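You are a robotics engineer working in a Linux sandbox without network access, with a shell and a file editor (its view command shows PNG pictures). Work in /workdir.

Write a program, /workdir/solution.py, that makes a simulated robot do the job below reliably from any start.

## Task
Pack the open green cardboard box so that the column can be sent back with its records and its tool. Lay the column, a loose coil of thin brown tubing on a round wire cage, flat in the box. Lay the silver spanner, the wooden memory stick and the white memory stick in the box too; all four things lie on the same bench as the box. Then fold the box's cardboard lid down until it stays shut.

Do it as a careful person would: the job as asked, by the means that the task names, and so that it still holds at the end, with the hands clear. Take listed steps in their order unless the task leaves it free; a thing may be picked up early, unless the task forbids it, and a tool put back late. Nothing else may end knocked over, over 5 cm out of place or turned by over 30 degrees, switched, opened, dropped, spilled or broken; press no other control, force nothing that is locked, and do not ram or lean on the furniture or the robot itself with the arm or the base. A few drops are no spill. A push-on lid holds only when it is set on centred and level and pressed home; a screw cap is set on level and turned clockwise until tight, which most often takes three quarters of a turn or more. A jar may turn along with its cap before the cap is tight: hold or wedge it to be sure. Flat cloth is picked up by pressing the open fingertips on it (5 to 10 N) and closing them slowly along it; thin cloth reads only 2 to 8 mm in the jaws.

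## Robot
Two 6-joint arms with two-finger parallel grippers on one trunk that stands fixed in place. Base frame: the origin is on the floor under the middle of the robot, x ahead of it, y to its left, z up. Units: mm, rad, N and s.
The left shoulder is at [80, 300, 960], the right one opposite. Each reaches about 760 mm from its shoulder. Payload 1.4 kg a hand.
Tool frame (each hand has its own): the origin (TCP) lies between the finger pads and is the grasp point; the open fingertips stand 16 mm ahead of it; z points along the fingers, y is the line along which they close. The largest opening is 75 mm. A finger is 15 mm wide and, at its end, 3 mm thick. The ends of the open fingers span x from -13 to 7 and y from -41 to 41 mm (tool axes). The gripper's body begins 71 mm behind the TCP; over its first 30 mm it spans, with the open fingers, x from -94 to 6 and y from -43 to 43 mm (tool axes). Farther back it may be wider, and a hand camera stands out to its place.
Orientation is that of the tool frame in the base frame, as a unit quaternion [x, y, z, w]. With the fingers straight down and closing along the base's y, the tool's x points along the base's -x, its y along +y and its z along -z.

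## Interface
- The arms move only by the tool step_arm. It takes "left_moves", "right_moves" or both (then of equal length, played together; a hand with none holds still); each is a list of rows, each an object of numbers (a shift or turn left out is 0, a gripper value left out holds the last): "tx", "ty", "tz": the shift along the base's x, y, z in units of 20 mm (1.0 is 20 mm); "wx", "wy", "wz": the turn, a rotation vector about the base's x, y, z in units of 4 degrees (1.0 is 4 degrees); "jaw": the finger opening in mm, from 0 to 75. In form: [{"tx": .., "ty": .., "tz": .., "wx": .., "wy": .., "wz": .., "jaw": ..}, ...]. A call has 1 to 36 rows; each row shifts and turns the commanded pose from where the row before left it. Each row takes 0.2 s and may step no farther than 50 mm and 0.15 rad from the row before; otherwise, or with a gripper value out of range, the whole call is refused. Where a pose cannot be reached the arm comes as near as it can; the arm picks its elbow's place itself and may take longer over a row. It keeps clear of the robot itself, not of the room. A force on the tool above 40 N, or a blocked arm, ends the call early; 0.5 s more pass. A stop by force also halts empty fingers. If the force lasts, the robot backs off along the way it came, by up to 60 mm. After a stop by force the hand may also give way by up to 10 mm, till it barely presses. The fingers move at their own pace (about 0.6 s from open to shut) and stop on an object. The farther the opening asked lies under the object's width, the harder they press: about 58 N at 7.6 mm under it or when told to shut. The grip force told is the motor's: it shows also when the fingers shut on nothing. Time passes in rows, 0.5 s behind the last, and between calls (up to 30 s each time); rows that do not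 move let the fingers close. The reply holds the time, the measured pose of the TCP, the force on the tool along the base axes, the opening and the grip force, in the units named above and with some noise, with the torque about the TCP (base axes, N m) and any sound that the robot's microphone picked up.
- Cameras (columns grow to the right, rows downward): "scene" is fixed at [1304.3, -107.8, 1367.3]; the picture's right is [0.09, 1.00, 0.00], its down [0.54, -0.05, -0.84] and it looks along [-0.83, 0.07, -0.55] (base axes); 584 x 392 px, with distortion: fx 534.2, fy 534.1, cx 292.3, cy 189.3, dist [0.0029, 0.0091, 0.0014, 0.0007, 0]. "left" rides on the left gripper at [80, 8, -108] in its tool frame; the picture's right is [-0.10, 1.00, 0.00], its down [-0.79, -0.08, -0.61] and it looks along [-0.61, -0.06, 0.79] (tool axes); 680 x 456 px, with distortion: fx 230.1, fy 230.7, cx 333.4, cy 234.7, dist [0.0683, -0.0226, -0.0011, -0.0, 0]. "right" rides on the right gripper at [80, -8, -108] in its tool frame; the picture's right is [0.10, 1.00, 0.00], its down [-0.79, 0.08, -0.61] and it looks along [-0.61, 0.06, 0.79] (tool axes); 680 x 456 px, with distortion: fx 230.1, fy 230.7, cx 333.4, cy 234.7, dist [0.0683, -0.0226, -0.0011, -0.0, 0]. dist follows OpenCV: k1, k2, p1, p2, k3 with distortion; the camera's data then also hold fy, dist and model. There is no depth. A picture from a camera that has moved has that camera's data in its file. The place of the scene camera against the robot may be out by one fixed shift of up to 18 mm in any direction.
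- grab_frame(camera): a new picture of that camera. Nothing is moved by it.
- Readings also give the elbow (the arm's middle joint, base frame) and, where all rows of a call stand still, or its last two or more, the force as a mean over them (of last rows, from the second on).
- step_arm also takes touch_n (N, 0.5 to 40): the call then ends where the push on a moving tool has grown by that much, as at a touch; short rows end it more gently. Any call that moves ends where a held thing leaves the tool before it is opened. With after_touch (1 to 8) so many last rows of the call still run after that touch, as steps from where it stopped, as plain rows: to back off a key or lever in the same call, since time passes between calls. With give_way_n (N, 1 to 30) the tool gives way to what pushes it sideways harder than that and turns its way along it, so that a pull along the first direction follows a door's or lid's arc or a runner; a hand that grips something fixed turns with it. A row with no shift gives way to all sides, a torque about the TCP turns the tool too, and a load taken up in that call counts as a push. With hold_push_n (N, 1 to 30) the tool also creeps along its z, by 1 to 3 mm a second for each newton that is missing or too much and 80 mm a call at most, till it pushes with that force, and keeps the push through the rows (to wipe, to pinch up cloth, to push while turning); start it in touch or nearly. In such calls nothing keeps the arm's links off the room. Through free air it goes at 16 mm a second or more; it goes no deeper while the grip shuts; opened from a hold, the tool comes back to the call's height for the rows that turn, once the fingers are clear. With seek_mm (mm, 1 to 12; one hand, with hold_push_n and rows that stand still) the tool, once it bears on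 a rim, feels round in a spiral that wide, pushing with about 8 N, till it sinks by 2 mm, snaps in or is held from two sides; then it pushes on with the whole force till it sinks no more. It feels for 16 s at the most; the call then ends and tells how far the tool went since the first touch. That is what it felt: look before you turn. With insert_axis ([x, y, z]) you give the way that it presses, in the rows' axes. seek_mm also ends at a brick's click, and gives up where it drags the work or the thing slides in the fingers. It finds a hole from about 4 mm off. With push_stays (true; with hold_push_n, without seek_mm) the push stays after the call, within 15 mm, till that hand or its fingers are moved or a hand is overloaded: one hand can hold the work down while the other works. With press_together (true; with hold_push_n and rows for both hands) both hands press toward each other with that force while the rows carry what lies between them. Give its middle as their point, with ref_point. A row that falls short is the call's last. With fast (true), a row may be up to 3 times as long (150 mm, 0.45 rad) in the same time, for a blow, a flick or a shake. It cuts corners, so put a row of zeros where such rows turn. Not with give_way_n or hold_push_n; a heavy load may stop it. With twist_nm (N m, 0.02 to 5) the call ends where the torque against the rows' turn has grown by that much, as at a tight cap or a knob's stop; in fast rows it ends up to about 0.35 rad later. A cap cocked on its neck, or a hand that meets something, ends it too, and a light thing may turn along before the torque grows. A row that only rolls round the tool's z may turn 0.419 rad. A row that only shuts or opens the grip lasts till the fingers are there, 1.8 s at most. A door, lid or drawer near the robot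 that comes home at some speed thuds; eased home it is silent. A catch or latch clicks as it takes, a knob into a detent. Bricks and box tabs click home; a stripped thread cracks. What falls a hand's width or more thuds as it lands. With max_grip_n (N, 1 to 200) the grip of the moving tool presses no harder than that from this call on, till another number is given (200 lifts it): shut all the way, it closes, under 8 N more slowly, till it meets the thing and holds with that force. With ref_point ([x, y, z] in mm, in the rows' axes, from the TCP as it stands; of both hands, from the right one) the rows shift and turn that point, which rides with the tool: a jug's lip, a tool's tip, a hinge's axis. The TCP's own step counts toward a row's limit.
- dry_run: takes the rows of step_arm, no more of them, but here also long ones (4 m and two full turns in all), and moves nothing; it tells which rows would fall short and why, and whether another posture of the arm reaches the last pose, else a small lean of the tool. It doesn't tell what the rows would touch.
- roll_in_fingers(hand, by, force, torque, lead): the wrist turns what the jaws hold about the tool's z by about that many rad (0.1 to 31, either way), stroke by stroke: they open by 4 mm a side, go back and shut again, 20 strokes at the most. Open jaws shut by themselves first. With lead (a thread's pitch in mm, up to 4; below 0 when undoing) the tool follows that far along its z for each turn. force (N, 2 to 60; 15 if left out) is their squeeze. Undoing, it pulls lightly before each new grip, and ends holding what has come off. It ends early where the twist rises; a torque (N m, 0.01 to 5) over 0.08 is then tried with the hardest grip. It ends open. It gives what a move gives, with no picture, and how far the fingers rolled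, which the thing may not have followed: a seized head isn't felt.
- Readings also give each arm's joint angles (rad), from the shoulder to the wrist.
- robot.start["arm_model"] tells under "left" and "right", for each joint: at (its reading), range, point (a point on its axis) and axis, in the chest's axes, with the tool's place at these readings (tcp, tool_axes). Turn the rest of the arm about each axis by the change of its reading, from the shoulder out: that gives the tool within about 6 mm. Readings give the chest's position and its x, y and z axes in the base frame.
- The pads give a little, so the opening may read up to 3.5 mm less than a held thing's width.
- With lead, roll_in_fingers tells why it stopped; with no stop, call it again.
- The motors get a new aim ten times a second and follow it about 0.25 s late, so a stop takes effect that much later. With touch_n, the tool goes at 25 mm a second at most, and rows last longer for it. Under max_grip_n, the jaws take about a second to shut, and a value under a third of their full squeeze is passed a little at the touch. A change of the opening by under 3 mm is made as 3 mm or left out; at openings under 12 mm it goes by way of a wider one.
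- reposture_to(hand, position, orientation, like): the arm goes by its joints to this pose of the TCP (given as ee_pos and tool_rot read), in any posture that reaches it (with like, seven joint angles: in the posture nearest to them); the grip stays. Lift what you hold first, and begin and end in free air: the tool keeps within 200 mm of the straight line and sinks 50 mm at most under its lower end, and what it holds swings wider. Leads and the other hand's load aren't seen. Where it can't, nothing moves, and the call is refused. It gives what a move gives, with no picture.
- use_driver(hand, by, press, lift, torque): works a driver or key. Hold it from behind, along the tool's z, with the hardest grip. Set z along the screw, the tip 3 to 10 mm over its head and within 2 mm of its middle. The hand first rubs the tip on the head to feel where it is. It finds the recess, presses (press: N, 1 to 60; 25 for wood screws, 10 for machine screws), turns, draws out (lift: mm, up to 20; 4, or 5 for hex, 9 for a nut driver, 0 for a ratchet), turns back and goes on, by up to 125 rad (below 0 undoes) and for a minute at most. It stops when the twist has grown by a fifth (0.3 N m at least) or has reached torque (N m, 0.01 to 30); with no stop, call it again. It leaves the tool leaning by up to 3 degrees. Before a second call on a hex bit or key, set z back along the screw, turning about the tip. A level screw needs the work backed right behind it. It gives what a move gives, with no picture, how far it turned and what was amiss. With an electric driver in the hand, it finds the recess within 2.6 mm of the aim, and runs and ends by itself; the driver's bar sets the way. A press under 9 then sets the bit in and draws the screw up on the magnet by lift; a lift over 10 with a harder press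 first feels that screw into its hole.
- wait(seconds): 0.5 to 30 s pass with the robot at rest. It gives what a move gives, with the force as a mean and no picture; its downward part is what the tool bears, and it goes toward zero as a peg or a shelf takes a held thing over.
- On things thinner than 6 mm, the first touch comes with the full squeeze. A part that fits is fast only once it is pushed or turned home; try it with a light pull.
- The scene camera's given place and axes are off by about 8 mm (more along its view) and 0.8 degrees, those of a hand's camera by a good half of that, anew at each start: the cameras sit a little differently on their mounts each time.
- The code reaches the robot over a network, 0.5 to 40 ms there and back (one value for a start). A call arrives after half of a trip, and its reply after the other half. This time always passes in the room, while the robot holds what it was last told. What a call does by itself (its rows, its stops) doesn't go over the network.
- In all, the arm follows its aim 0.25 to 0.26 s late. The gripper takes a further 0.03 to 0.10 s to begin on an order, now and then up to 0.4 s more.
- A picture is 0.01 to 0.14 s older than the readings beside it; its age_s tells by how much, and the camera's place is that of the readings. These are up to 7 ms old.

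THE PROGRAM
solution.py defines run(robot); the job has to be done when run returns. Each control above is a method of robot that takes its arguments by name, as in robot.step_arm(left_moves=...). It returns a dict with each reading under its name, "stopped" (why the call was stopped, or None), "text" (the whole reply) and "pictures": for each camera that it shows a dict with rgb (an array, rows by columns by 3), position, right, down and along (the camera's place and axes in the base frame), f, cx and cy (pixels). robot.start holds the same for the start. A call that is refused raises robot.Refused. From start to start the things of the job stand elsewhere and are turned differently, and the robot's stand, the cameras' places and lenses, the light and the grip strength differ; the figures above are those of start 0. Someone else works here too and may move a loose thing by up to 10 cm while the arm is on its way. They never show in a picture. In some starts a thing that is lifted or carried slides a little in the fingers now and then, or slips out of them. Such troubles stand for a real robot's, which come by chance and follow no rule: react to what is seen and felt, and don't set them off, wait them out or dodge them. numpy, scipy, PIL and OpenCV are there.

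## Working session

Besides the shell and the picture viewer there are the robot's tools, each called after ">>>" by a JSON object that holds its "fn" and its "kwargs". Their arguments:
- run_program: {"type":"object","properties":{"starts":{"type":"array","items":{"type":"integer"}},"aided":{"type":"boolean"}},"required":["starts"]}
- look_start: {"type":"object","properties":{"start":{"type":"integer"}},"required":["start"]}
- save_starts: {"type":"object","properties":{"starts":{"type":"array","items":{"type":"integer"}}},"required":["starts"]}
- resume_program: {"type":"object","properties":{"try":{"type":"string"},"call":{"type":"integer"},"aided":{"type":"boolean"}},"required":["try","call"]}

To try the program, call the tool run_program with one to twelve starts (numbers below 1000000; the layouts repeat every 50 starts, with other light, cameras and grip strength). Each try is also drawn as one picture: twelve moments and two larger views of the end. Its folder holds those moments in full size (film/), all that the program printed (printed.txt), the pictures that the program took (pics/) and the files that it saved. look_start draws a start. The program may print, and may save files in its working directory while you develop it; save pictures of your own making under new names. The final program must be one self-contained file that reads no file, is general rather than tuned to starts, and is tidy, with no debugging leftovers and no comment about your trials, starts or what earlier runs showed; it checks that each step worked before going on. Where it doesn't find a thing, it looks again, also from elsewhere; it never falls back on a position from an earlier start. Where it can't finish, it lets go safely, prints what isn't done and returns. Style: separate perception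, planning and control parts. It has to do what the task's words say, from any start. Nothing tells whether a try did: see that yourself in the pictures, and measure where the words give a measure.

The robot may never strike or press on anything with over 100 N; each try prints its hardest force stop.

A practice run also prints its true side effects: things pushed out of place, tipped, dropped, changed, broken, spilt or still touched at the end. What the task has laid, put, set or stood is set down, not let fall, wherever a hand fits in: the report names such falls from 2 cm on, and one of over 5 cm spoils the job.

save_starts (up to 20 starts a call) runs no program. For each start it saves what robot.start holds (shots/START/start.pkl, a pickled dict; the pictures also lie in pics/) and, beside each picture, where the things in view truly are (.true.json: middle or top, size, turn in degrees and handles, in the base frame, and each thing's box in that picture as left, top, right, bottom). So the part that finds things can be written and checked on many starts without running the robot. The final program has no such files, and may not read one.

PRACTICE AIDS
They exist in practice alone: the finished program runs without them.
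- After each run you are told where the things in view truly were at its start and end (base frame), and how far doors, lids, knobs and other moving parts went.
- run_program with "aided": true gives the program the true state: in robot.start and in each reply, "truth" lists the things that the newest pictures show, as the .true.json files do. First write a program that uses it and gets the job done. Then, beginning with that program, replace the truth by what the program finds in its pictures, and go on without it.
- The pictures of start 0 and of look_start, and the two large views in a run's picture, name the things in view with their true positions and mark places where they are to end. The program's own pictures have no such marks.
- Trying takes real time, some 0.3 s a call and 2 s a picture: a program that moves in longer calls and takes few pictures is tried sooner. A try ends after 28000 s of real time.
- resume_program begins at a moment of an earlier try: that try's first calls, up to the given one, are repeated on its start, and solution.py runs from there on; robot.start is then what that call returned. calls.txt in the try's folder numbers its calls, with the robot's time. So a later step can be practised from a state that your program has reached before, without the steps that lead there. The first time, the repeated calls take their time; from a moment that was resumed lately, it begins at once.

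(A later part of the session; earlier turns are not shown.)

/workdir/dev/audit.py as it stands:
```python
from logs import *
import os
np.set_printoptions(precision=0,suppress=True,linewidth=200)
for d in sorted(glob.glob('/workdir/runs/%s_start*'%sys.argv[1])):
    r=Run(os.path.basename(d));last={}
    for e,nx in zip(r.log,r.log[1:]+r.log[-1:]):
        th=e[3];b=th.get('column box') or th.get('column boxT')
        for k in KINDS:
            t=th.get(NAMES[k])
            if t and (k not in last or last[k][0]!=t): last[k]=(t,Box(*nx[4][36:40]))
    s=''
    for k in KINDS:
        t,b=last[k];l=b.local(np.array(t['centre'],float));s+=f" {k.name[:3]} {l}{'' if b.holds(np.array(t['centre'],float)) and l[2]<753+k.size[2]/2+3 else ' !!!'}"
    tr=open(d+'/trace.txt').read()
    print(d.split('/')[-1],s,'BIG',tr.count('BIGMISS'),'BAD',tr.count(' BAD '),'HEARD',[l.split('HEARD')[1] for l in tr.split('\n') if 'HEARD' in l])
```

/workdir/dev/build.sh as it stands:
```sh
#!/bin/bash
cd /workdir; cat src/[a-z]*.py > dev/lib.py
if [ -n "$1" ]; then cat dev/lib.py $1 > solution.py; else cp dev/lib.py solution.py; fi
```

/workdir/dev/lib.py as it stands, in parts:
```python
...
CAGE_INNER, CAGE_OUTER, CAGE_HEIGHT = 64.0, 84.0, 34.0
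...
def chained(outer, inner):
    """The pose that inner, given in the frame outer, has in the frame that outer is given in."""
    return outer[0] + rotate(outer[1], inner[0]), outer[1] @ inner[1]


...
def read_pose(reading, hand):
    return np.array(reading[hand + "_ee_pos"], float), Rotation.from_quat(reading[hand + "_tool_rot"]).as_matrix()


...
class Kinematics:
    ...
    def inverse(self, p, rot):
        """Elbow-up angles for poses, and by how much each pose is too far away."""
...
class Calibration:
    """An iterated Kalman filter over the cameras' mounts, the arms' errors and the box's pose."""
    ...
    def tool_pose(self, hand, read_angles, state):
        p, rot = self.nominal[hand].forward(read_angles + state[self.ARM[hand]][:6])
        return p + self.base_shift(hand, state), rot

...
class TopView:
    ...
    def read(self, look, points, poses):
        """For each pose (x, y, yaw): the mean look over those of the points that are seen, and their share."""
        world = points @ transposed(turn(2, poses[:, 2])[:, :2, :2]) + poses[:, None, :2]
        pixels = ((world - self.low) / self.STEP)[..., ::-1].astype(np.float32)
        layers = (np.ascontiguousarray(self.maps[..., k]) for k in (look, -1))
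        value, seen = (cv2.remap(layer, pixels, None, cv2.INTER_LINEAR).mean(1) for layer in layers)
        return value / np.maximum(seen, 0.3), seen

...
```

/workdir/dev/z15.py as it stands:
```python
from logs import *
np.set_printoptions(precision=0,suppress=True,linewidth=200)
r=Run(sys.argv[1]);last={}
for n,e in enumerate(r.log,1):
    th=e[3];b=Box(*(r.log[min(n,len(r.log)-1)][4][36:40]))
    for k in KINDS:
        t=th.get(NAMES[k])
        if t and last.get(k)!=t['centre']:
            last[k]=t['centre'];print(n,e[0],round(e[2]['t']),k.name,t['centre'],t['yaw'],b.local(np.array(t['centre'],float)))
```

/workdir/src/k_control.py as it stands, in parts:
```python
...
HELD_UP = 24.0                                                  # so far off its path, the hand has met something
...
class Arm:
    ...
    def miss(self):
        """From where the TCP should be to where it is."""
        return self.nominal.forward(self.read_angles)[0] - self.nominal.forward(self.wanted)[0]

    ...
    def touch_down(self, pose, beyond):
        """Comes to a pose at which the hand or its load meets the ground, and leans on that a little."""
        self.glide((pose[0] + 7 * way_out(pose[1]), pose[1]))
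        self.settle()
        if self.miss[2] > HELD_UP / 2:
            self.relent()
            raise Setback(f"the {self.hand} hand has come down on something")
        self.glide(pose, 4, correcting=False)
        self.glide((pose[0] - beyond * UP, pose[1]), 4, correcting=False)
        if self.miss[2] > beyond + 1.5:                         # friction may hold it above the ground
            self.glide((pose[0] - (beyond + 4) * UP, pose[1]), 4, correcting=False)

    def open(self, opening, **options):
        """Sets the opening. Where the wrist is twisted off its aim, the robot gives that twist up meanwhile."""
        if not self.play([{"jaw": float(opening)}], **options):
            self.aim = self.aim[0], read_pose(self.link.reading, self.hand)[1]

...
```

```bash
cd /workdir; (cd dev; OMP_NUM_THREADS=1 python audit.py 053; OMP_NUM_THREADS=1 python z15.py 053_start408 | grep column;  OMP_NUM_THREADS=1 python z15.py 053_start422 | grep column); sed -n '/pack column/,/pack spanner/p' runs/053_start408/trace.txt | cut -c1-175
```

```text
053_start400  col [ 54.  -1. 771.] spa [-54. -14. 757.] woo [-99.   1. 759.] whi [-103.  -40.  758.] BIG 0 BAD 8 HEARD [' thud']
053_start401  col [ 48.  10. 771.] spa [-70. -47. 757.] woo [-81.  24. 759.] whi [ 30.  16. 758.] BIG 1 BAD 10 HEARD [' thud']
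053_start403  col [-42.  -3. 771.] spa [ 72. -24. 757.] woo [-52. -12. 759.] whi [109.   3. 758.] BIG 0 BAD 16 HEARD [' thud']
053_start408  col [ 25.  -8. 771.] spa [-92. -26. 757.] woo [  4.  -3. 759.] whi [-72.  72. 758.] BIG 13 BAD 6 HEARD [' thud']
053_start411  col [-31.  -4. 771.] spa [ 81. -22. 757.] woo [-24.  18. 759.] whi [117. -14. 758.] BIG 0 BAD 10 HEARD [' thud']
053_start422  col [-32.   6. 771.] spa [ 76. -16. 757.] woo [-40.   4. 759.] whi [110. -26. 758.] BIG 0 BAD 6 HEARD [' thud']
053_start429  col [ 58.  18. 771.] spa [-77. -28. 757.] woo [ 41.  17. 759.] whi [-112.    9.  758.] BIG 0 BAD 28 HEARD [' thud']
053_start431  col [-45.   6. 771.] spa [ 87. -27. 757.] woo [ 99.  52. 759.] whi [-21.  -7. 758.] BIG 3 BAD 8 HEARD [' thud']
053_start433  col [-38. -10. 771.] spa [ 63. -18. 757.] woo [-34. -19. 759.] whi [103.  -4. 758.] BIG 3 BAD 10 HEARD [' thud']
053_start434  col [ 44.   7. 771.] spa [-85. -28. 757.] woo [-52. -59. 759.] whi [ 25.   3. 758.] BIG 1 BAD 4 HEARD [' thud']
053_start437  col [-28.  -4. 771.] spa [ 90. -16. 757.] woo [-19. -19. 759.] whi [-20.  29. 758.] BIG 1 BAD 4 HEARD [' thud']
053_start438  col [ 48.   0. 771.] spa [-63. -18. 757.] woo [ 36.   1. 759.] whi [-110.  -21.  758.] BIG 1 BAD 14 HEARD [' thud']
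1 left 0 column [504.0, 388.0, 767.0] -84.0 [504. 388. 767.]
20 scene 90 column [500.0, 382.0, 777.0] -93.0 [-146.  266.  777.]
21 scene 101 column [704.0, 81.0, 867.0] -113.0 [ 69. -27. 867.]
23 scene 120 column [687.0, 117.0, 822.0] -129.0 [ 51.   8. 822.]
24 scene 121 column [690.0, 114.0, 828.0] -129.0 [ 54.   6. 828.]
26 scene 150 column [658.0, 103.0, 771.0] -141.0 [ 23.  -7. 771.]
36 scene 202 column [549.0, 21.0, 771.0] -141.0 [ 26.  -7. 771.]
56 scene 296 column [551.0, 20.0, 771.0] -141.0 [ 27.  -8. 771.]
73 scene 371 column [659.0, 98.0, 771.0] -141.0 [ 25.  -8. 771.]
78 scene 414 column [660.0, 99.0, 771.0] -141.0 [ 25.  -8. 771.]
1 left 0 column [606.0, 371.0, 767.0] 97.0 [606. 371. 767.]
20 scene 89 column [604.0, 374.0, 806.0] 102.0 [-274.   75.  806.]
21 scene 102 column [522.0, 61.0, 892.0] 113.0 [ 40.  -6. 892.]
23 scene 118 column [534.0, 133.0, 771.0] 130.0 [-32.   5. 771.]
30 scene 146 column [510.0, 161.0, 771.0] 130.0 [-32.   6. 771.]
67 scene 326 column [531.0, 135.0, 771.0] 131.0 [-32.   6. 771.]
[   38 c21 p12] pack column
[   38 c23 p14]    fit left ok  n89 0.95 s0 err [ 1.4 -0.6 -0.2  0.4] off [-0.1 -0.3 -0.4  0.6  0.3  1.9] doubt 2.4
[   38 c24 p15]    fit right ok  n112 0.93 s7 err [ 1.6 -0.9 -0.1  0.3] off [-0.2  0.1  0.1  5.  -0.2 -1.5] doubt 3.1
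[   38 c24 p15]    spot column ['s', 'l', 'r'] 0.70 [499.4 390.9] err [-6.8  3.5] yaw -3
[   38 c24 p15]    spot wooden memory stick ['s', 'l', 'r'] 0.54 [ 511.  -146.8] err [ 2.  -1.2] yaw -1
[   38 c24 p15]    spot spanner ['s', 'l', 'r'] 0.78 [ 682.1 -236.1] err [3.3 1. ] yaw 0
[   38 c24 p15]    spot white memory stick ['s', 'l', 'r'] 0.68 [ 464.4 -252.6] err [-3.4 -1.1] yaw -0
[   38 c24 p15]    plan_stage left (0.5, 1) 9
[   38 c24 p15] pick left column (0.5, 1)
[   38 c24 p15]    plan_transfer 2+8 grasp [ 0.4 41.8 -0.2] -0.92 lay [48.7  5. ] [-32.7  -1.3   1.1]
[   77 c25 p15]    travel left p [493.4 407.6 894.5] miss [ 0.5 -0.1 -3.8] F [0.3, 0.5, 2.0] jaw 75.0 clear 80 40s
[   77 c27 p17]    fit left ok  n66 0.97 s1 err [ 1.9 -0.7 -0.2  0.4] off [-0.  -0.4 -0.4  0.6  0.2  1.9] doubt 1.7
[   77 c27 p17]    spot column ['l'] 0.70 [505.2 388.2] err [-1.8  0.4] yaw 0
[   77 c27 p17]    plan_transfer 2+7 grasp [-13.7  44.7  -0.2] -0.95 lay [52.8 10.2] [-8.5 -0.6 -0.4]
[   81 c28 p17]    travel left p [478.5 319.7 809.2] miss [-1.6  1.6  1. ] F [-1.6, -0.4, 2.1] jaw 52.0 clear 28 4s
[   81 c30 p19]    fit left ok  n123 0.92 s2 err [ 2.  -0.4 -0.2  0.5] off [-0.  -0.2 -0.3  0.4  0.1  2. ] doubt 1.5
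[   81 c30 p19]    is_there [-4.5  1.  -0. ]
[   86 c34 p19]    settle left p [488.  316.  769.2] miss [ 0.4 -0.2  0.2] F [-3.0, 0.1, 1.6] jaw 52.0
[   88 c35 p19]    open left p [489.8 316.5 770. ] miss [2.3 0.3 1. ] F [-1.5, 0.8, 1.7] jaw 21.0
[   88 c35 p19]    grip left p [489.8 316.5 770. ] miss [2.3 0.3 1. ] F [-1.5, 0.8, 1.7] jaw 21.0
[   90 c37 p19] lay left
[   90 c38 p20]    plan_lay [52.8 10.2] [-8.5 -0.6 -0.4]
[   90 c38 p20]    PATH ends 36 7 min 7 mid 29 len 1015 cpu 1.0
[  101 c40 p20]    travel left p [653.8  28.2 891.6] miss [-0.2 -0.3  2.4] F [1.0, -1.2, 2.0] jaw 17.7 clear 29 10s
[  101 c42 p22]    fit left BAD n17 0.85 s4 err [ 1.9 -0.4 -0.2  0.3] off [ 0.  -0.2 -0.3  0.4  0.1  2. ] doubt 2.7
[  101 c42 p22]    fit left BAD n18 0.90 s1 err [ 1.9 -0.4 -0.2  0.3] off [ 0.  -0.2 -0.3  0.4  0.1  2. ] doubt 2.7
[  101 c42 p22]    plan_lay [50.8  4.6] [-35.    3.   -1.7]
[  101 c42 p22]    PATH ends 5 12 min 5 mid 99 len 125 cpu 0.1
[  103 c43 p22]    BIGMISS left p [652.2  29.5 890.7] miss [ 6.8 -2.9  8.6] F [-0.4, -0.6, 0.4] jaw 17.7
[  104 c44 p22]    BIGMISS left p [628.6  51.9 858. ] miss [-6.   3.9 -8.3] F [2.5, -1.7, -2.2] jaw 17.7
[  109 c49 p22]    travel left p [620.9  74.8 822.1] miss [0.1 0.3 2.3] F [2.3, -1.0, -0.3] jaw 17.7 clear 12 8s
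[  112 c51 p22]    BIGMISS left p [633.   69.2 801.8] miss [ 7.4 -2.1 14.4] F [-4.5, 2.1, 1.9] jaw 17.7
[  112 c52 p22]    BIGMISS left p [632.9  68.5 801.4] miss [ 7.3 -2.8 14. ] F [-0.6, 0.8, 2.8] jaw 17.7
[  113 c53 p22]    BIGMISS left p [634.   68.4 800.6] miss [ 8.4 -2.9 13.2] F [-7.5, 3.1, 5.5] jaw 17.7
[  114 c54 p22]    BIGMISS left p [634.   67.2 800.1] miss [ 8.4 -4.1 12.7] F [-4.4, 1.9, 5.6] jaw 17.7
[  115 c55 p22]    BIGMISS left p [634.6  68.4 799.4] miss [ 9.  -2.9 12. ] F [-8.5, 2.7, 6.8] jaw 17.7
[  115 c55 p22]    settle left p [634.6  68.4 799.4] miss [ 9.  -2.9 12. ] F [-8.5, 2.7, 6.8] jaw 17.7
[  116 c56 p22] SETBACK the left hand has come down on something
[  116 c56 p22] recover
[  117 c57 p22]    open left p [634.7  67.5 802. ] miss [ 0.1 -0.9  2.6] F [-2.1, 0.4, 0.3] jaw 17.7
[  117 c57 p22]    grip left p [634.7  67.5 802. ] miss [ 0.1 -0.9  2.6] F [-2.1, 0.4, 0.3] jaw 17.7
[  120 c60 p22] pack column
[  120 c60 p22] lay left
[  120 c61 p23]    plan_lay [49.4 -5.3] [-37.9  -2.1  -2.1]
[  120 c61 p23]    PATH ends 11 14 min 11 mid 99 len 90 cpu 0.0
[  121 c62 p23]    travel left p [627.7  71.3 839.4] miss [ 1.1 -0.3  3.1] F [-1.3, -0.1, -1.5] jaw 17.7 clear 11 1s
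[  121 c64 p25]    fit left BAD n13 1.00 s5 err [ 1.3 -0.5 -0.2  0.3] off [-0.  -0.2 -0.3  0.4  0.1  2. ] doubt 2.5
[  121 c64 p25]    fit left BAD n13 1.00 s5 err [ 1.3 -0.5 -0.2  0.3] off [-0.  -0.2 -0.3  0.4  0.1  2. ] doubt 2.5
[  121 c64 p25]    plan_lay [33.4 -7.7] [-42.9   4.4  -2.2]
[  124 c66 p25]    travel left p [598.7  72.6 822.5] miss [-0.4  0.8 -0.6] F [3.5, -0.8, -1.9] jaw 17.7 clear 13 3s
[  126 c68 p25]    BIGMISS left p [609.2  66.  804. ] miss [ 6.2 -2.3 13.3] F [-11.5, 4.8, 3.9] jaw 17.7
[  127 c69 p25]    BIGMISS left p [610.5  65.2 803.5] miss [ 7.5 -3.1 12.8] F [-6.8, 3.5, 5.9] jaw 17.7
[  128 c70 p25]    BIGMISS left p [610.5  65.  802.9] miss [ 7.5 -3.3 12.2] F [-8.3, 3.7, 4.3] jaw 17.7
[  129 c71 p25]    BIGMISS left p [610.6  64.9 802.9] miss [ 7.6 -3.4 12.2] F [0.2, 1.2, 5.9] jaw 17.7
[  129 c72 p25]    BIGMISS left p [610.3  65.9 800.4] miss [ 7.3 -2.4  9.7] F [-10.7, 4.0, 7.2] jaw 17.7
[  129 c72 p25]    settle left p [610.3  65.9 800.4] miss [ 7.3 -2.4  9.7] F [-10.7, 4.0, 7.2] jaw 17.7
[  132 c75 p25]    touch_down left p [614.1  63.8 799.4] miss [10.3 -3.7 22.6] F [-2.5, 2.0, 11.1] jaw 17.7
[  133 c76 p25]    open left p [610.3  66.6 778.5] miss [ 6.3 -0.8  1.7] F [1.0, -0.2, 4.1] jaw 33.7
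[  134 c77 p25]    BIGMISS left p [604.7  69.  777.9] miss [  1.9   0.5 -10.4] F [9.3, -3.0, -0.4] jaw 33.5
[  136 c79 p25] SETBACK the left arm is held up
[  136 c79 p25] recover
[  139 c82 p25]    PATH ends 4 101 min 4 mid 24 len 870 cpu 1.2
[  150 c87 p25]    travel left p [341.2 450.2 972.3] miss [1.2 0.2 2.3] F [3.4, 1.1, 2.6] jaw 75.0 clear 101 11s
[  150 c87 p25] pack column
[  150 c89 p27]    fit left ok  n89 0.98 s2 err [ 0.5 -0.2 -0.5  0.3] off [ 0.1 -0.2 -0.2  0.2  0.3  2.1] doubt 2.1
[  150 c90 p28]    fit right ok  n115 0.94 s2 err [ 0.2 -0.4 -0.5  0.3] off [-0.3  0.   0.2  4.9 -0.3 -1.5] doubt 3.0
[  150 c90 p28]    spot column ['s', 'l', 'r'] 0.89 [655.8 103.2] err [-2.4  0.7] yaw 3
[  150 c90 p28]    spot wooden memory stick ['s', 'l', 'r'] 0.57 [ 511.7 -146.4] err [ 5.6 -2. ] yaw -2
[  150 c90 p28]    spot spanner ['s', 'l', 'r'] 0.80 [ 683.3 -235.6] err [7.9 1.1] yaw -0
[  150 c90 p28]    spot white memory stick ['s', 'l', 'r'] 0.64 [ 466.2 -251.8] err [ 2.  -1.8] yaw -3
[  162 c92 p28]    travel left p [631.6  36.2 906.4] miss [-1.8  1.1 -2.2] F [-7.4, 4.8, -0.4] jaw 75.0 clear 48 12s
[  162 c94 p30]    fit left ok  n54 0.96 s3 err [ 2.5 -1.1  0.4  0.3] off [0.2 0.  0.  0.  0.3 2.3] doubt 1.6
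[  162 c94 p30]    spot column ['l'] 0.35 [658.7 101.1] err [-1.9 -1. ] yaw 0
[  162 c94 p30] pack spanner
```

```bash
cd /workdir/dev; cat > z19.py <<'E'
from logs import *
import os,re
np.set_printoptions(precision=0,suppress=True,linewidth=200)
rows=[]
for d in sorted(glob.glob('/workdir/runs/0*_start*')):
    name=os.path.basename(d)
    if name[:3] not in('035','036','038','039','040','043','050','051','052','053') or not os.path.exists(d+'/log.pkl'): continue
    L=open(d+'/trace.txt').read().split('\n')
    i=[k for k,l in enumerate(L) if '] lay ' in l]
    if not i: continue
    i=i[0];n=int(re.search(r' p(\d+)\]',L[i]).group(1))+1
    g=[l for l in L[:i] if 'plan_transfer' in l][-1];pitch=float(g.split('grasp [')[1].split(']')[0].split()[1])
    gr=[l for l in L[:i] if ' grip ' in l][-1];jaw0=float(gr.split('jaw')[1])
    td=[l for l in L[i:] if 'touch_down' in l][0];tz=float(td.split('miss [')[1].split(']')[0].split()[2])
    log,start=pickle.load(open(d+'/log.pkl','rb'));o=[]
    for e in log[n-1:n+1]:
        (h,(k,hold)),=e[6].items() if e[6] else ((None,(None,None)),)
        if h is None: o.append(np.nan);continue
        C=Calibration(start);C.mean=e[4];q=C.nominal[h].inverse(*read_pose(e[2],h))[0]
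        c=chained(C.tool_pose(h,q,C.mean),hold)[0];t=np.array(e[3]['capillary column']['centre']);o.append(t[2]-c[2]);jaw=e[2][h+'_gripper_width']
    rows.append((pitch,*o,jaw0,jaw,tz,name))
rows.sort()
a=np.array([r[:6] for r in rows])
for lo,hi in((-30,5),(5,15),(15,25),(25,35),(35,42),(42,60)):
    m=(a[:,0]>=lo)&(a[:,0]<hi);print(lo,hi,m.sum(),'sag',np.nanpercentile(a[m,2],[0,10,50,90]),'touch',np.percentile(a[m,5],[50,90,100]))
for r in rows:
    if r[2]<-9 or r[5]>10: print(np.array(r[:6]),r[6])
E
OMP_NUM_THREADS=1 python z19.py
```

```text
-30 5 6 sag [-4. -4. -3. -2.] touch [2. 4. 4.]
5 15 7 sag [-1. -1.  0.  2.] touch [3. 4. 4.]
15 25 21 sag [-5. -3. -0.  1.] touch [ 2.  4. 12.]
25 35 52 sag [-10.  -3.  -0.   1.] touch [ 3. 11. 21.]
35 42 15 sag [-6. -2. -0.  1.] touch [10. 12. 15.]
42 60 18 sag [-8. -0.  1.  4.] touch [ 3. 11. 23.]
[18.  2. -1. 20. 18. 12.] 053_start403
[28.  5. -5. 20. 20. 16.] 043_start232
[29.  7. -4. 19. 18. 11.] 040_start182
[29. 14. -7. 19. 18. 16.] 050_start282
[32.  0. -3. 20. 19. 14.] 051_start412
[33.  3. -3. 20. 20. 10.] 050_start332
[33.  3. -1. 21. 21. 11.] 052_start421
[ 34.  -1. -10.  20.  18.  21.] 039_start179
[35. -5. -4. 21. 21. 11.] 053_start438
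[36. -3. -6. 20. 18. 15.] 040_start201
[36.  2. -0. 21. 21. 11.] 036_start159
[36.  7.  2. 18. 18. 10.] 043_start229
[37. 12.  8. 20. 20. 11.] 053_start429
[41. -0. -2. 21. 21. 13.] 051_start405
[43.  3.  2. 20. 20. 10.] 052_start423
[44.  1.  0. 21. 21. 10.] 036_start150
[44.  0. -0. 21. 21. 10.] 038_start300
[45. -4. -8. 21. 18. 23.] 053_start408
[46.  1.  1. 21. 21. 10.] 053_start400
[46.  3.  2. 21. 21. 12.] 050_start182
```

```bash
cd /workdir; python - <<'E'
import sys
sys.path.insert(0,'/workdir/dev'); from ed import *
sub('k_control.py','''        if self.miss[2] > HELD_UP / 2:
''','''        if self.miss[2] > CAGE_HEIGHT / 2:
''')
E
cat src/c_view.py src/f_path.py
```

```text
# ======================================================================================
# Perception: pictures and the box
# ======================================================================================

# Sections through a finger: (z, least x, thickness there, thickness at x = 6), in the tool frame.
FINGER_SECTIONS = ((16, -5, 3, 3), (0, -16, 5, 6), (-20, -30, 9, 13), (-40, -58, 14, 24), (-55, -92, 17, 33),
                   (-66, -92, 17, 33))


def corners(xs, ys, zs):
    return np.array([(x, y, z) for x in xs for y in ys for z in zs], float)


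def hand_solids(jaw):
    """Convex pieces of the hand that its own camera sees, as corner points in the tool frame."""
    solids = [corners((-94, 4), (-44, 44), (-88, -62)), corners((-70, -15), (-30, 30), (-150, -80))]
    for side in (1, -1):
        rings = [np.array([(x, 0, z), (6, 0, z), (6, thick, z), (x, thin, z)]) for z, x, thin, thick in FINGER_SECTIONS]
        solids += [(np.vstack(pair) + [0, jaw / 2, 0]) * [1, side, 1] for pair in zip(rings, rings[1:])]
    return solids


class Lens:
    def __init__(self, picture):
        self.focal = np.array([picture["f"], picture.get("fy", picture["f"])])
        self.centre = np.array([picture["cx"], picture["cy"]])
        self.dist = np.array(picture.get("dist", np.zeros(5)), float)
        self.size = np.array(picture["rgb"].shape[1::-1])

    def project(self, local):
        """Pixels of points in the camera's frame; those behind or far beside it land far outside."""
        xy = local[..., :2] / np.maximum(local[..., 2:], 1e-3)
        x, y = np.moveaxis(xy, -1, 0)
        k1, k2, p1, p2, k3 = self.dist
        r2 = np.minimum(x * x + y * y, 3.6)
        bent = xy * (1 + r2 * (k1 + r2 * (k2 + r2 * k3)))[..., None]
        x, y = np.clip(x, -2, 2), np.clip(y, -2, 2)
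        bent += np.stack([2 * p1 * x * y + p2 * (r2 + 2 * x * x), p1 * (r2 + 2 * y * y) + 2 * p2 * x * y], -1)
        return np.clip(bent * self.focal + self.centre, -5000, 5000)

    def sees(self, pixels, border=2):
        return np.all((pixels >= border) & (pixels < self.size - 1 - border), -1)


def sample(image, pixels):
    flat = pixels.reshape(-1, pixels.shape[-2], 2).astype(np.float32)
    values = cv2.remap(image, flat[..., 0], flat[..., 1], cv2.INTER_LINEAR, borderMode=cv2.BORDER_REPLICATE)
    return values.reshape(pixels.shape[:-1] + image.shape[2:])


def told_pose(picture):
    return np.array(picture["position"], float), np.array([picture[k] for k in ("right", "down", "along")]).T


def bench_colour(picture):
    """The colour of the bench in front of the robot, or None if the picture shows too little of it."""
    grid = np.array([(x, y, BENCH_Z) for x in range(440, 740, 6) for y in range(-520, 440, 6)])
    lens = Lens(picture)
    position, axes = told_pose(picture)
    pixels = lens.project((grid - position) @ axes)
    columns, rows = pixels[lens.sees(pixels)].astype(int).T
    colours = picture["rgb"][rows, columns].astype(np.float32)
    bright = colours.sum(1)
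    if len(colours) < 300:
        return None
    light = (bright > 0.7 * np.percentile(picture["rgb"].sum(2), 97)) & (colours.max(1) < 252)
    if light.sum() < 200:
        return None
    level = np.median(bright[light])
    return np.median(colours[light] / bright[light, None], 0).astype(np.float32) * level


class View:
    """A picture, with colours scaled so that the bench is 1, and what was read beside it."""

    def __init__(self, camera, picture, white, angles, jaws):
        self.camera, self.angles, self.jaws = camera, angles, jaws
        self.lens = Lens(picture)
        self.pose = self.told = told_pose(picture)
        colour = picture["rgb"].astype(np.float32) / white
        self.colour = np.where(picture["rgb"] > 245, colour.max(2, keepdims=True), colour)      # glare has no tint
        self.hidden = np.zeros(self.colour.shape[:2], np.uint8)
        red, green, blue = np.moveaxis(cv2.GaussianBlur(self.colour, (0, 0), 0.8), -1, 0)
        self.green = np.minimum(green - 0.7 * red - 0.3 * blue, 1.25 * green - blue) / (green + 0.08)

    def local(self, points, pose=None):
        position, axes = pose or self.pose
        return (points - position) @ axes

    def project(self, points, pose=None):
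        return self.lens.project(self.local(points, pose))

    def shows(self, pixels):
        return self.lens.sees(pixels) & (sample(self.hidden, pixels) == 0)

    def hide_balls(self, centres, radii):
        local = self.local(centres)
        for pixel, point, radius in zip(self.lens.project(local), local, radii):
            if point[2] > 1.5 * radius:
                size = radius * self.lens.focal[0] * np.linalg.norm(point) / point[2] ** 2
                cv2.circle(self.hidden, tuple(int(v) for v in pixel), int(size) + 2, 1, -1)

    def hide_solids(self, solids, rim):
        for solid in solids:
            hull = cv2.convexHull(self.project(solid).astype(np.int32))
            cv2.fillConvexPoly(self.hidden, hull, 1)
            cv2.polylines(self.hidden, [hull], True, 1, 2 * rim)


def box_solids(box):
    """The box's hull and its lid, each as (origin, rotation, low corner, high corner)."""
    return [(*box.frame, np.array([*-BOX_HALF, BENCH_Z]), np.array([*BOX_HALF, RIM_Z])),
            (*box.lid_frame(), np.array([-BOX_HALF[0], 0, -1.0]), np.array([BOX_HALF[0], LID_LENGTH, 1.0]))]


def rays_hit(solid, eye, points, reach=np.inf):
    """Whether the rays from the eye through the points meet the solid, within reach times their length."""
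    origin, rot, low, high = solid
    start, way = (eye - origin) @ rot, (points - eye) @ rot + 1e-9
    near, far = (low - start) / way, (high - start) / way
    enter, leave = np.minimum(near, far).max(-1), np.maximum(near, far).min(-1)
    return (enter < leave) & (leave > 0) & (enter < reach)


def outline(box, eye):
    """Points on the outline that box and lid show to an eye.

    For each: its solid's index, its place in that solid's frame, its edge's axis, and how squarely its face is seen."""
    solids, found = box_solids(box), [np.empty((0, 6))]
    for index, (origin, rot, low, high) in enumerate(solids):
        local_eye, bounds = (eye - origin) @ rot, np.array([low, high])
        facing = np.array([local_eye < low, local_eye > high])
        for axis in range(3):
            i, j = (axis + 1) % 3, (axis + 2) % 3
            for a, b in np.ndindex(2, 2):
                if facing[a, i] != facing[b, j] and high[axis] - low[axis] > 20:
                    steps = np.arange(low[axis] + 5, high[axis] - 3, 7.0)
                    rows = np.tile([0.0, 0, 0, index, axis, 0], (len(steps), 1))
                    rows[:, axis], rows[:, i], rows[:, j] = steps, bounds[a, i], bounds[b, j]
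                    rows[:, 5] = np.abs(unit(local_eye - rows[:, :3])[:, 2 if index else i if facing[a, i] else j])
                    other, pad = solids[1 - index], -0.5 if index and box.shut else 3
                    padded = (*other[:2], other[2] - pad, other[3] + pad)
                    found.append(rows[~rays_hit(padded, eye, rows[:, :3] @ rot.T + origin)])
    rows = np.vstack(found)
    return rows[:, 3].astype(int), rows[:, :3], rows[:, 4].astype(int), rows[:, 5]


def on_solids(box, index, points):
    origins, rots = (np.array(part) for part in list(zip(*box_solids(box)))[:2])
    return rotate(rots[index], points) + origins[index]


@dataclass
class Edges:
    """Where points of the box's outline were seen in a picture."""
    index: np.ndarray
    points: np.ndarray
    pixels: np.ndarray
    normals: np.ndarray
    expected: int

    def misses(self, view, pose, box):
        return np.sum((view.project(on_solids(box, self.index, self.points), pose) - self.pixels) * self.normals, -1)


def strongest_peaks(profiles, merit, offsets):
    """For each profile the offset of its peak of highest merit, and whether it has one."""
    merit = merit * (profiles >= np.roll(profiles, 1, 1)) * (profiles > np.roll(profiles, -1, 1))
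    rows, best = np.arange(len(merit)), np.argmax(merit, 1).clip(1, len(offsets) - 2)
    before, at, after = (profiles[rows, best + k] for k in (-1, 0, 1))
    vertex = np.clip((before - after) / np.minimum(before - 2 * at + after, -1e-9), -1, 1)
    return offsets[best] + 0.25 * vertex, merit[rows, best] > 0


def find_edges(view, box, reach):
    """Searches across the expected outline, up to reach pixels, for the step from green to anything else."""
    index, points, axis, slant = outline(box, view.pose[0])
    world = on_solids(box, index, points)
    pixels = view.project(world)
    keep = view.lens.sees(pixels, 4) & (view.local(world)[:, 2] > 25)
    keep[keep] = view.hidden[tuple(pixels[keep].astype(int).T[::-1])] == 0
    index, points, axis, slant, pixels = (a[keep] for a in (index, points, axis, slant, pixels))
    if not keep.any():
        return Edges(index, points, pixels, pixels, 0)
    along = unit(view.project(on_solids(box, index, points + np.eye(3)[axis])) - pixels)
    middles = np.array([(low + high) / 2 for _, _, low, high in box_solids(box)])[index]
    inward = view.project(on_solids(box, index, points + 0.02 * (middles - points))) - pixels
    normals = along[:, ::-1] * [1, -1]
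    normals *= -np.sign(np.sum(normals * inward, -1, keepdims=True))

    offsets = np.arange(-reach - 4, reach + 4.1, 0.5)
    line = pixels[:, None] + offsets[:, None] * normals[:, None]
    strip = line + np.array([-1.5, 0, 1.5])[:, None, None, None] * along[:, None]
    green, colour = sample(view.green, strip).mean(0), sample(view.colour, strip).mean(0)
    blind = ndimage.maximum_filter1d((sample(view.hidden, line) > 0) | ~view.lens.sees(line, 0), 13, axis=1)
    green = ndimage.uniform_filter1d(green, 3, axis=1)
    inner = np.roll(ndimage.maximum_filter1d(green, 5, axis=1), 4, 1)
    outer = np.roll(ndimage.uniform_filter1d(green, 5, axis=1), -6, 1)
    contrast = np.linalg.norm(ndimage.gaussian_filter1d(colour, 1.4, axis=1, order=1), axis=-1)
    is_step = (inner - outer > 0.04) & (inner > 0.04) & (outer < 0.05) & (contrast > 0.012)
    good = is_step & ~blind & (np.abs(offsets) <= reach)
    merit = good * np.sqrt(contrast * np.abs(inner - outer)) * (2 + offsets / reach * (reach > 8))
    shift, hit = strongest_peaks(contrast, merit, offsets)
    due = (slant > 0.25) | (hit & (np.abs(shift) < 1))      # seen at a grazing angle, the card may mirror the room
    return Edges(index[hit], points[hit], (pixels + shift[:, None] * normals)[hit], normals[hit], int(due.sum()))


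def guess_box(view, lids):
    """The few poses of the box whose silhouettes best cover the green in a picture, the best first."""
    green = cv2.morphologyEx((view.green > 0.055).astype(np.uint8), cv2.MORPH_OPEN, np.ones((2, 2), np.uint8))
    green = ndimage.binary_fill_holes(cv2.morphologyEx(green, cv2.MORPH_CLOSE, np.ones((5, 5), np.uint8)))
    gain = np.where(green, 1, np.where(view.hidden, 0, -0.8)).astype(np.float32)
    gain = cv2.resize(gain, None, fx=0.25, fy=0.25, interpolation=cv2.INTER_AREA)

    def scores(box, shifts):
        solids = [corners(*zip(low, high)) @ rot.T + origin for origin, rot, low, high in box_solids(box)]
        for pair in np.round((view.project(np.array(solids) + shifts[:, None, None]) - 1.5) * 4).astype(np.int32):
            mask = np.zeros(gain.shape, np.uint8)
            for pixels in pair:
                cv2.fillConvexPoly(mask, cv2.convexHull(pixels), 1, shift=4)
            yield cv2.mean(gain, mask)[0] * cv2.countNonZero(mask)

    def best(box, shifts):
        found = list(scores(box, shifts))
        x, y, _ = shifts[np.argmax(found)]
        return max(found), replace(box, x=box.x + x, y=box.y + y)

    coarse = corners(np.arange(360, 800, 40), np.arange(-320, 360, 40), [0])
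    fine = corners(*[np.arange(-24, 25, 8)] * 2, [0])
    found = [best(best(Box(0, 0, yaw * DEG, lid), coarse)[1], fine) for yaw in range(-180, 180, 8) for lid in lids]
    kept = []
    for _, box in sorted(found, key=lambda pair: -pair[0]):
        if all(abs(wrap(box.yaw - other.yaw)) > 20 * DEG or box.lid != other.lid for other in kept):
            kept.append(box)
    return kept[:4]


# Points of the lid and of the white label on its top, in the lid's frame; of the label on one end wall, in the box's.
LID_POINTS = corners(np.linspace(-130, 130, 14), np.linspace(20, 200, 10), [0])
LID_LABEL = corners(np.linspace(-122, -18, 8), np.linspace(32, 181, 10), [CARD / 2])
END_LABEL = corners([-BOX_HALF[0]], np.linspace(-83, -12, 10), BENCH_Z + np.linspace(26, 72, 8))


def hinge_evidence(view, box):
    """How much a picture speaks for an open box being this way round, by its lid and by the label on its end."""
    origin, rot = box.lid_frame()
    points = LID_POINTS @ rot.T + origin
    pixels, slant = view.project(points), unit(view.pose[0] - points) @ rot[:, 2]
    seen = view.shows(pixels) & ((slant < 0) | (LID_POINTS[:, 0] > 0))
    for solid in box_solids(box.turned_about):
        seen &= ~rays_hit(solid, view.pose[0], points)
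    by_lid = np.sum(np.where(sample(view.green, pixels) > 0.04, 1, -1) * np.abs(slant), where=seen)
    label, beside = (view.project(box.world(END_LABEL * [1, side, 1])) for side in (1, -1))
    bright = sample(view.colour, label).mean(1) > 1.3 * sample(view.colour, beside).mean(1)
    slant = np.maximum(unit(END_LABEL - box.local(view.pose[0]))[:, 0], 0)
    return by_lid + np.sum(np.where(bright, 1, -1) * slant, where=view.shows(label) & view.shows(beside))


def label_on_top(view, box):
    """Whether the label is seen where the shut lid has it; None if that place is hidden.

    This tells a shut box from one whose open lid is seen edge-on, which the outline does not."""
    origin, rot = box.lid_frame(0)
    points = LID_LABEL @ rot.T + origin
    pixels = view.project(points)
    seen = view.shows(pixels)
    if not box.shut:
        seen &= ~rays_hit(box_solids(box)[1], view.pose[0], points, 1)
    white = (sample(view.green, pixels) < 0.08) & (sample(view.colour, pixels).mean(1) > 0.6)
    return bool(np.mean(white[seen]) > 0.65) if seen.mean() > 0.25 else None


# The finger's two edges that its camera sees against the room; y counts from the pad.
FINGER_OUTLINES = (((-49.7, 2.1, -37.9), (-28.4, 1.1, -11.3), (-17.7, 0.5, 1.7), (-5.4, 0.7, 16.2), (2, 1, 17.6)),
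                   ((6.7, 3.1, 14), (6.3, 5.9, 0.4), (6.8, 7.7, -12.1), (7.6, 15, -31.9)))


def find_fingers(view, mount, reach):
    """Points of the fingers' outline, the pixels at which the dark ends there, their normals, and the number sought."""
    pairs = np.array([pair for line in FINGER_OUTLINES for pair in zip(line, line[1:])])
    pairs += [0, view.jaws[view.camera] / 2, 0]
    pairs = np.repeat(np.vstack([pairs, pairs * [1, -1, 1]]), 4, axis=0)
    way = pairs[:, 1] - pairs[:, 0]
    points = pairs[:, 0] + way * np.resize([0.125, 0.375, 0.625, 0.875], len(way))[:, None]
    pixels = view.project(points, mount)
    normals = unit(view.project(points + unit(way), mount) - pixels)[:, ::-1] * [1, -1] * np.sign(points[:, 1:2])
    offsets = np.arange(-reach - 3, reach + 3.1, 0.5)
    grey = sample(view.colour.mean(2), pixels[:, None] + offsets[:, None] * normals[:, None])
    slope = ndimage.gaussian_filter1d(grey, 1.4, axis=1, order=1)
    good = (np.roll(grey, 5, 1) < 0.35) & (np.roll(grey, -5, 1) > 0.45) & (np.abs(offsets) <= reach)
    shift, hit = strongest_peaks(slope, good * slope, offsets)
    return points[hit], (pixels + shift[:, None] * normals)[hit], normals[hit], len(hit)


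# ======================================================================================
# Planning: paths
# ======================================================================================

JOINT_REACH = np.array([550.0, 500.0, 380.0, 260.0, 200.0, 130.0])    # mm that the hand sweeps per rad


def sweep(dq):
    return np.linalg.norm(dq * JOINT_REACH, axis=-1)


def resample(path, step=None, count=None):
    along = np.r_[0, np.cumsum(sweep(np.diff(path, axis=0)) + 1e-6)]
    at = np.linspace(0, along[-1], count or int(along[-1] / step) + 2)
    return np.column_stack([np.interp(at, along, joint) for joint in path.T])


def connect(kin, is_free, start, goal, rng, tries=400):
    """A free path, by two random trees that grow toward each other."""
    low = np.maximum(kin.low + 0.05, np.minimum(start, goal) - [0.5, 0.9, 0.6, 1.2, 1.0, 1.5])
    high = np.minimum(kin.high - 0.05, np.maximum(start, goal) + [0.5, 0.3, 1.0, 0.8, 1.0, 1.5])

    def grow(tree, target):
        nodes, parents = tree
        near = int(np.argmin(sweep(np.array(nodes) - target)))
        line = resample(np.array([nodes[near], target]), 9)[1:]
        blocked = np.flatnonzero(~is_free(line))
        free = line[:blocked[0]] if len(blocked) else line
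        for q in free[::-5][::-1]:
            nodes.append(q)
            parents.append(near)
            near = len(nodes) - 1
        return len(free) > 0, len(blocked) == 0

    def branch(tree):
        nodes, parents = tree
        index, line = len(nodes) - 1, []
        while index >= 0:
            line.append(nodes[index])
            index = parents[index]
        return line

    trees = ([start], [-1]), ([goal], [-1])
    if grow(trees[0], goal)[1]:
        return np.array([start, goal])
    for attempt in range(tries):
        own, other = trees[attempt % 2], trees[1 - attempt % 2]
        target = rng.uniform(low, high)
        if attempt % 4 < 2:
            target = own[0][rng.integers(len(own[0]))] + rng.normal(size=6) * 70 / JOINT_REACH
        if grow(own, np.clip(target, kin.low + 0.05, kin.high - 0.05))[0] and grow(other, own[0][-1])[1]:
            return np.array(branch(trees[0])[::-1] + branch(trees[1]))
    return None


def relax(body, is_free, path, wanted=45.0, rounds=120):
    """Shortens a path like a rubber band while it is pushed off whatever is near."""
    kin = body.kinematics
    probes = np.vstack([np.zeros(6), np.diag(0.5 / JOINT_REACH)])

    def strain(q):
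        near = np.maximum(wanted - body.gaps(q), 0) / wanted
        return 40 * (near ** 6).sum(-1) ** 0.5 + 300 * np.maximum(0.25 - kin.room(q), 0) ** 2

    for level in (70, 35, 18):
        count = int(np.clip(sweep(np.diff(path, axis=0)).sum() / level, 4, 44))
        for _ in range(rounds // 3):
            trial = resample(path, count=count)
            value = strain(trial[1:-1, None] + probes)
            push = (value[:, :1] - value[:, 1:]) / 0.5
            spacing = sweep(trial[1] - trial[0])
            pull = (trial[:-2] + trial[2:] - 2 * trial[1:-1]) * JOINT_REACH
            step = 0.35 * pull + np.clip(push * spacing ** 2 / 150, -3, 3)
            moved = trial.copy()
            moved[1:-1] = np.clip(trial[1:-1] + step / JOINT_REACH, kin.low + 0.03, kin.high - 0.03)
            if not is_free(resample(moved, 9)).all():
                moved = trial + 0.3 * (moved - trial)
                if not is_free(resample(moved, 9)).all():
                    break
            path = moved
    return path


def shorten(is_free, path):
    kept, index = [path[0]], 0
    while index < len(path) - 1:
        farther = range(len(path) - 1, index + 1, -1)
        index = next((j for j in farther if is_free(resample(path[[index, j]], 9)).all()), index + 1)
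        kept.append(path[index])
    return np.array(kept)


def plan_path(body, start, goal, rng):
    """Joint angles from start to goal, as clear of everything as can be had; None if there is no way."""
    ends = np.array([start, goal])
    at_ends = body.clearance(ends) - 2

    def keeps(margin, growth, q):
        """Whether angles keep the margin; toward an end that has less room, less will do."""
        return body.clearance(q) >= np.minimum(margin, np.min(at_ends + growth * sweep(q[:, None] - ends), 1))

    for margin, growth in ((20, 0.08), (12, 0.04), (7, 0.02), (3, 0)):
        path = connect(body.kinematics, partial(keeps, margin, growth), start, goal, rng)
        if path is not None:
            return relax(body, partial(keeps, margin - 1, 0.8 * growth), shorten(partial(keeps, margin, growth), path))
    return None
```

```bash
cd /workdir; dev/build.sh; python dev/lint.py; grep -c "trace.txt" solution.py; wc -l solution.py; grep -n "truth" solution.py | head
```

```text
used once: []
2353 lines; longest 120
0
2352 solution.py
```

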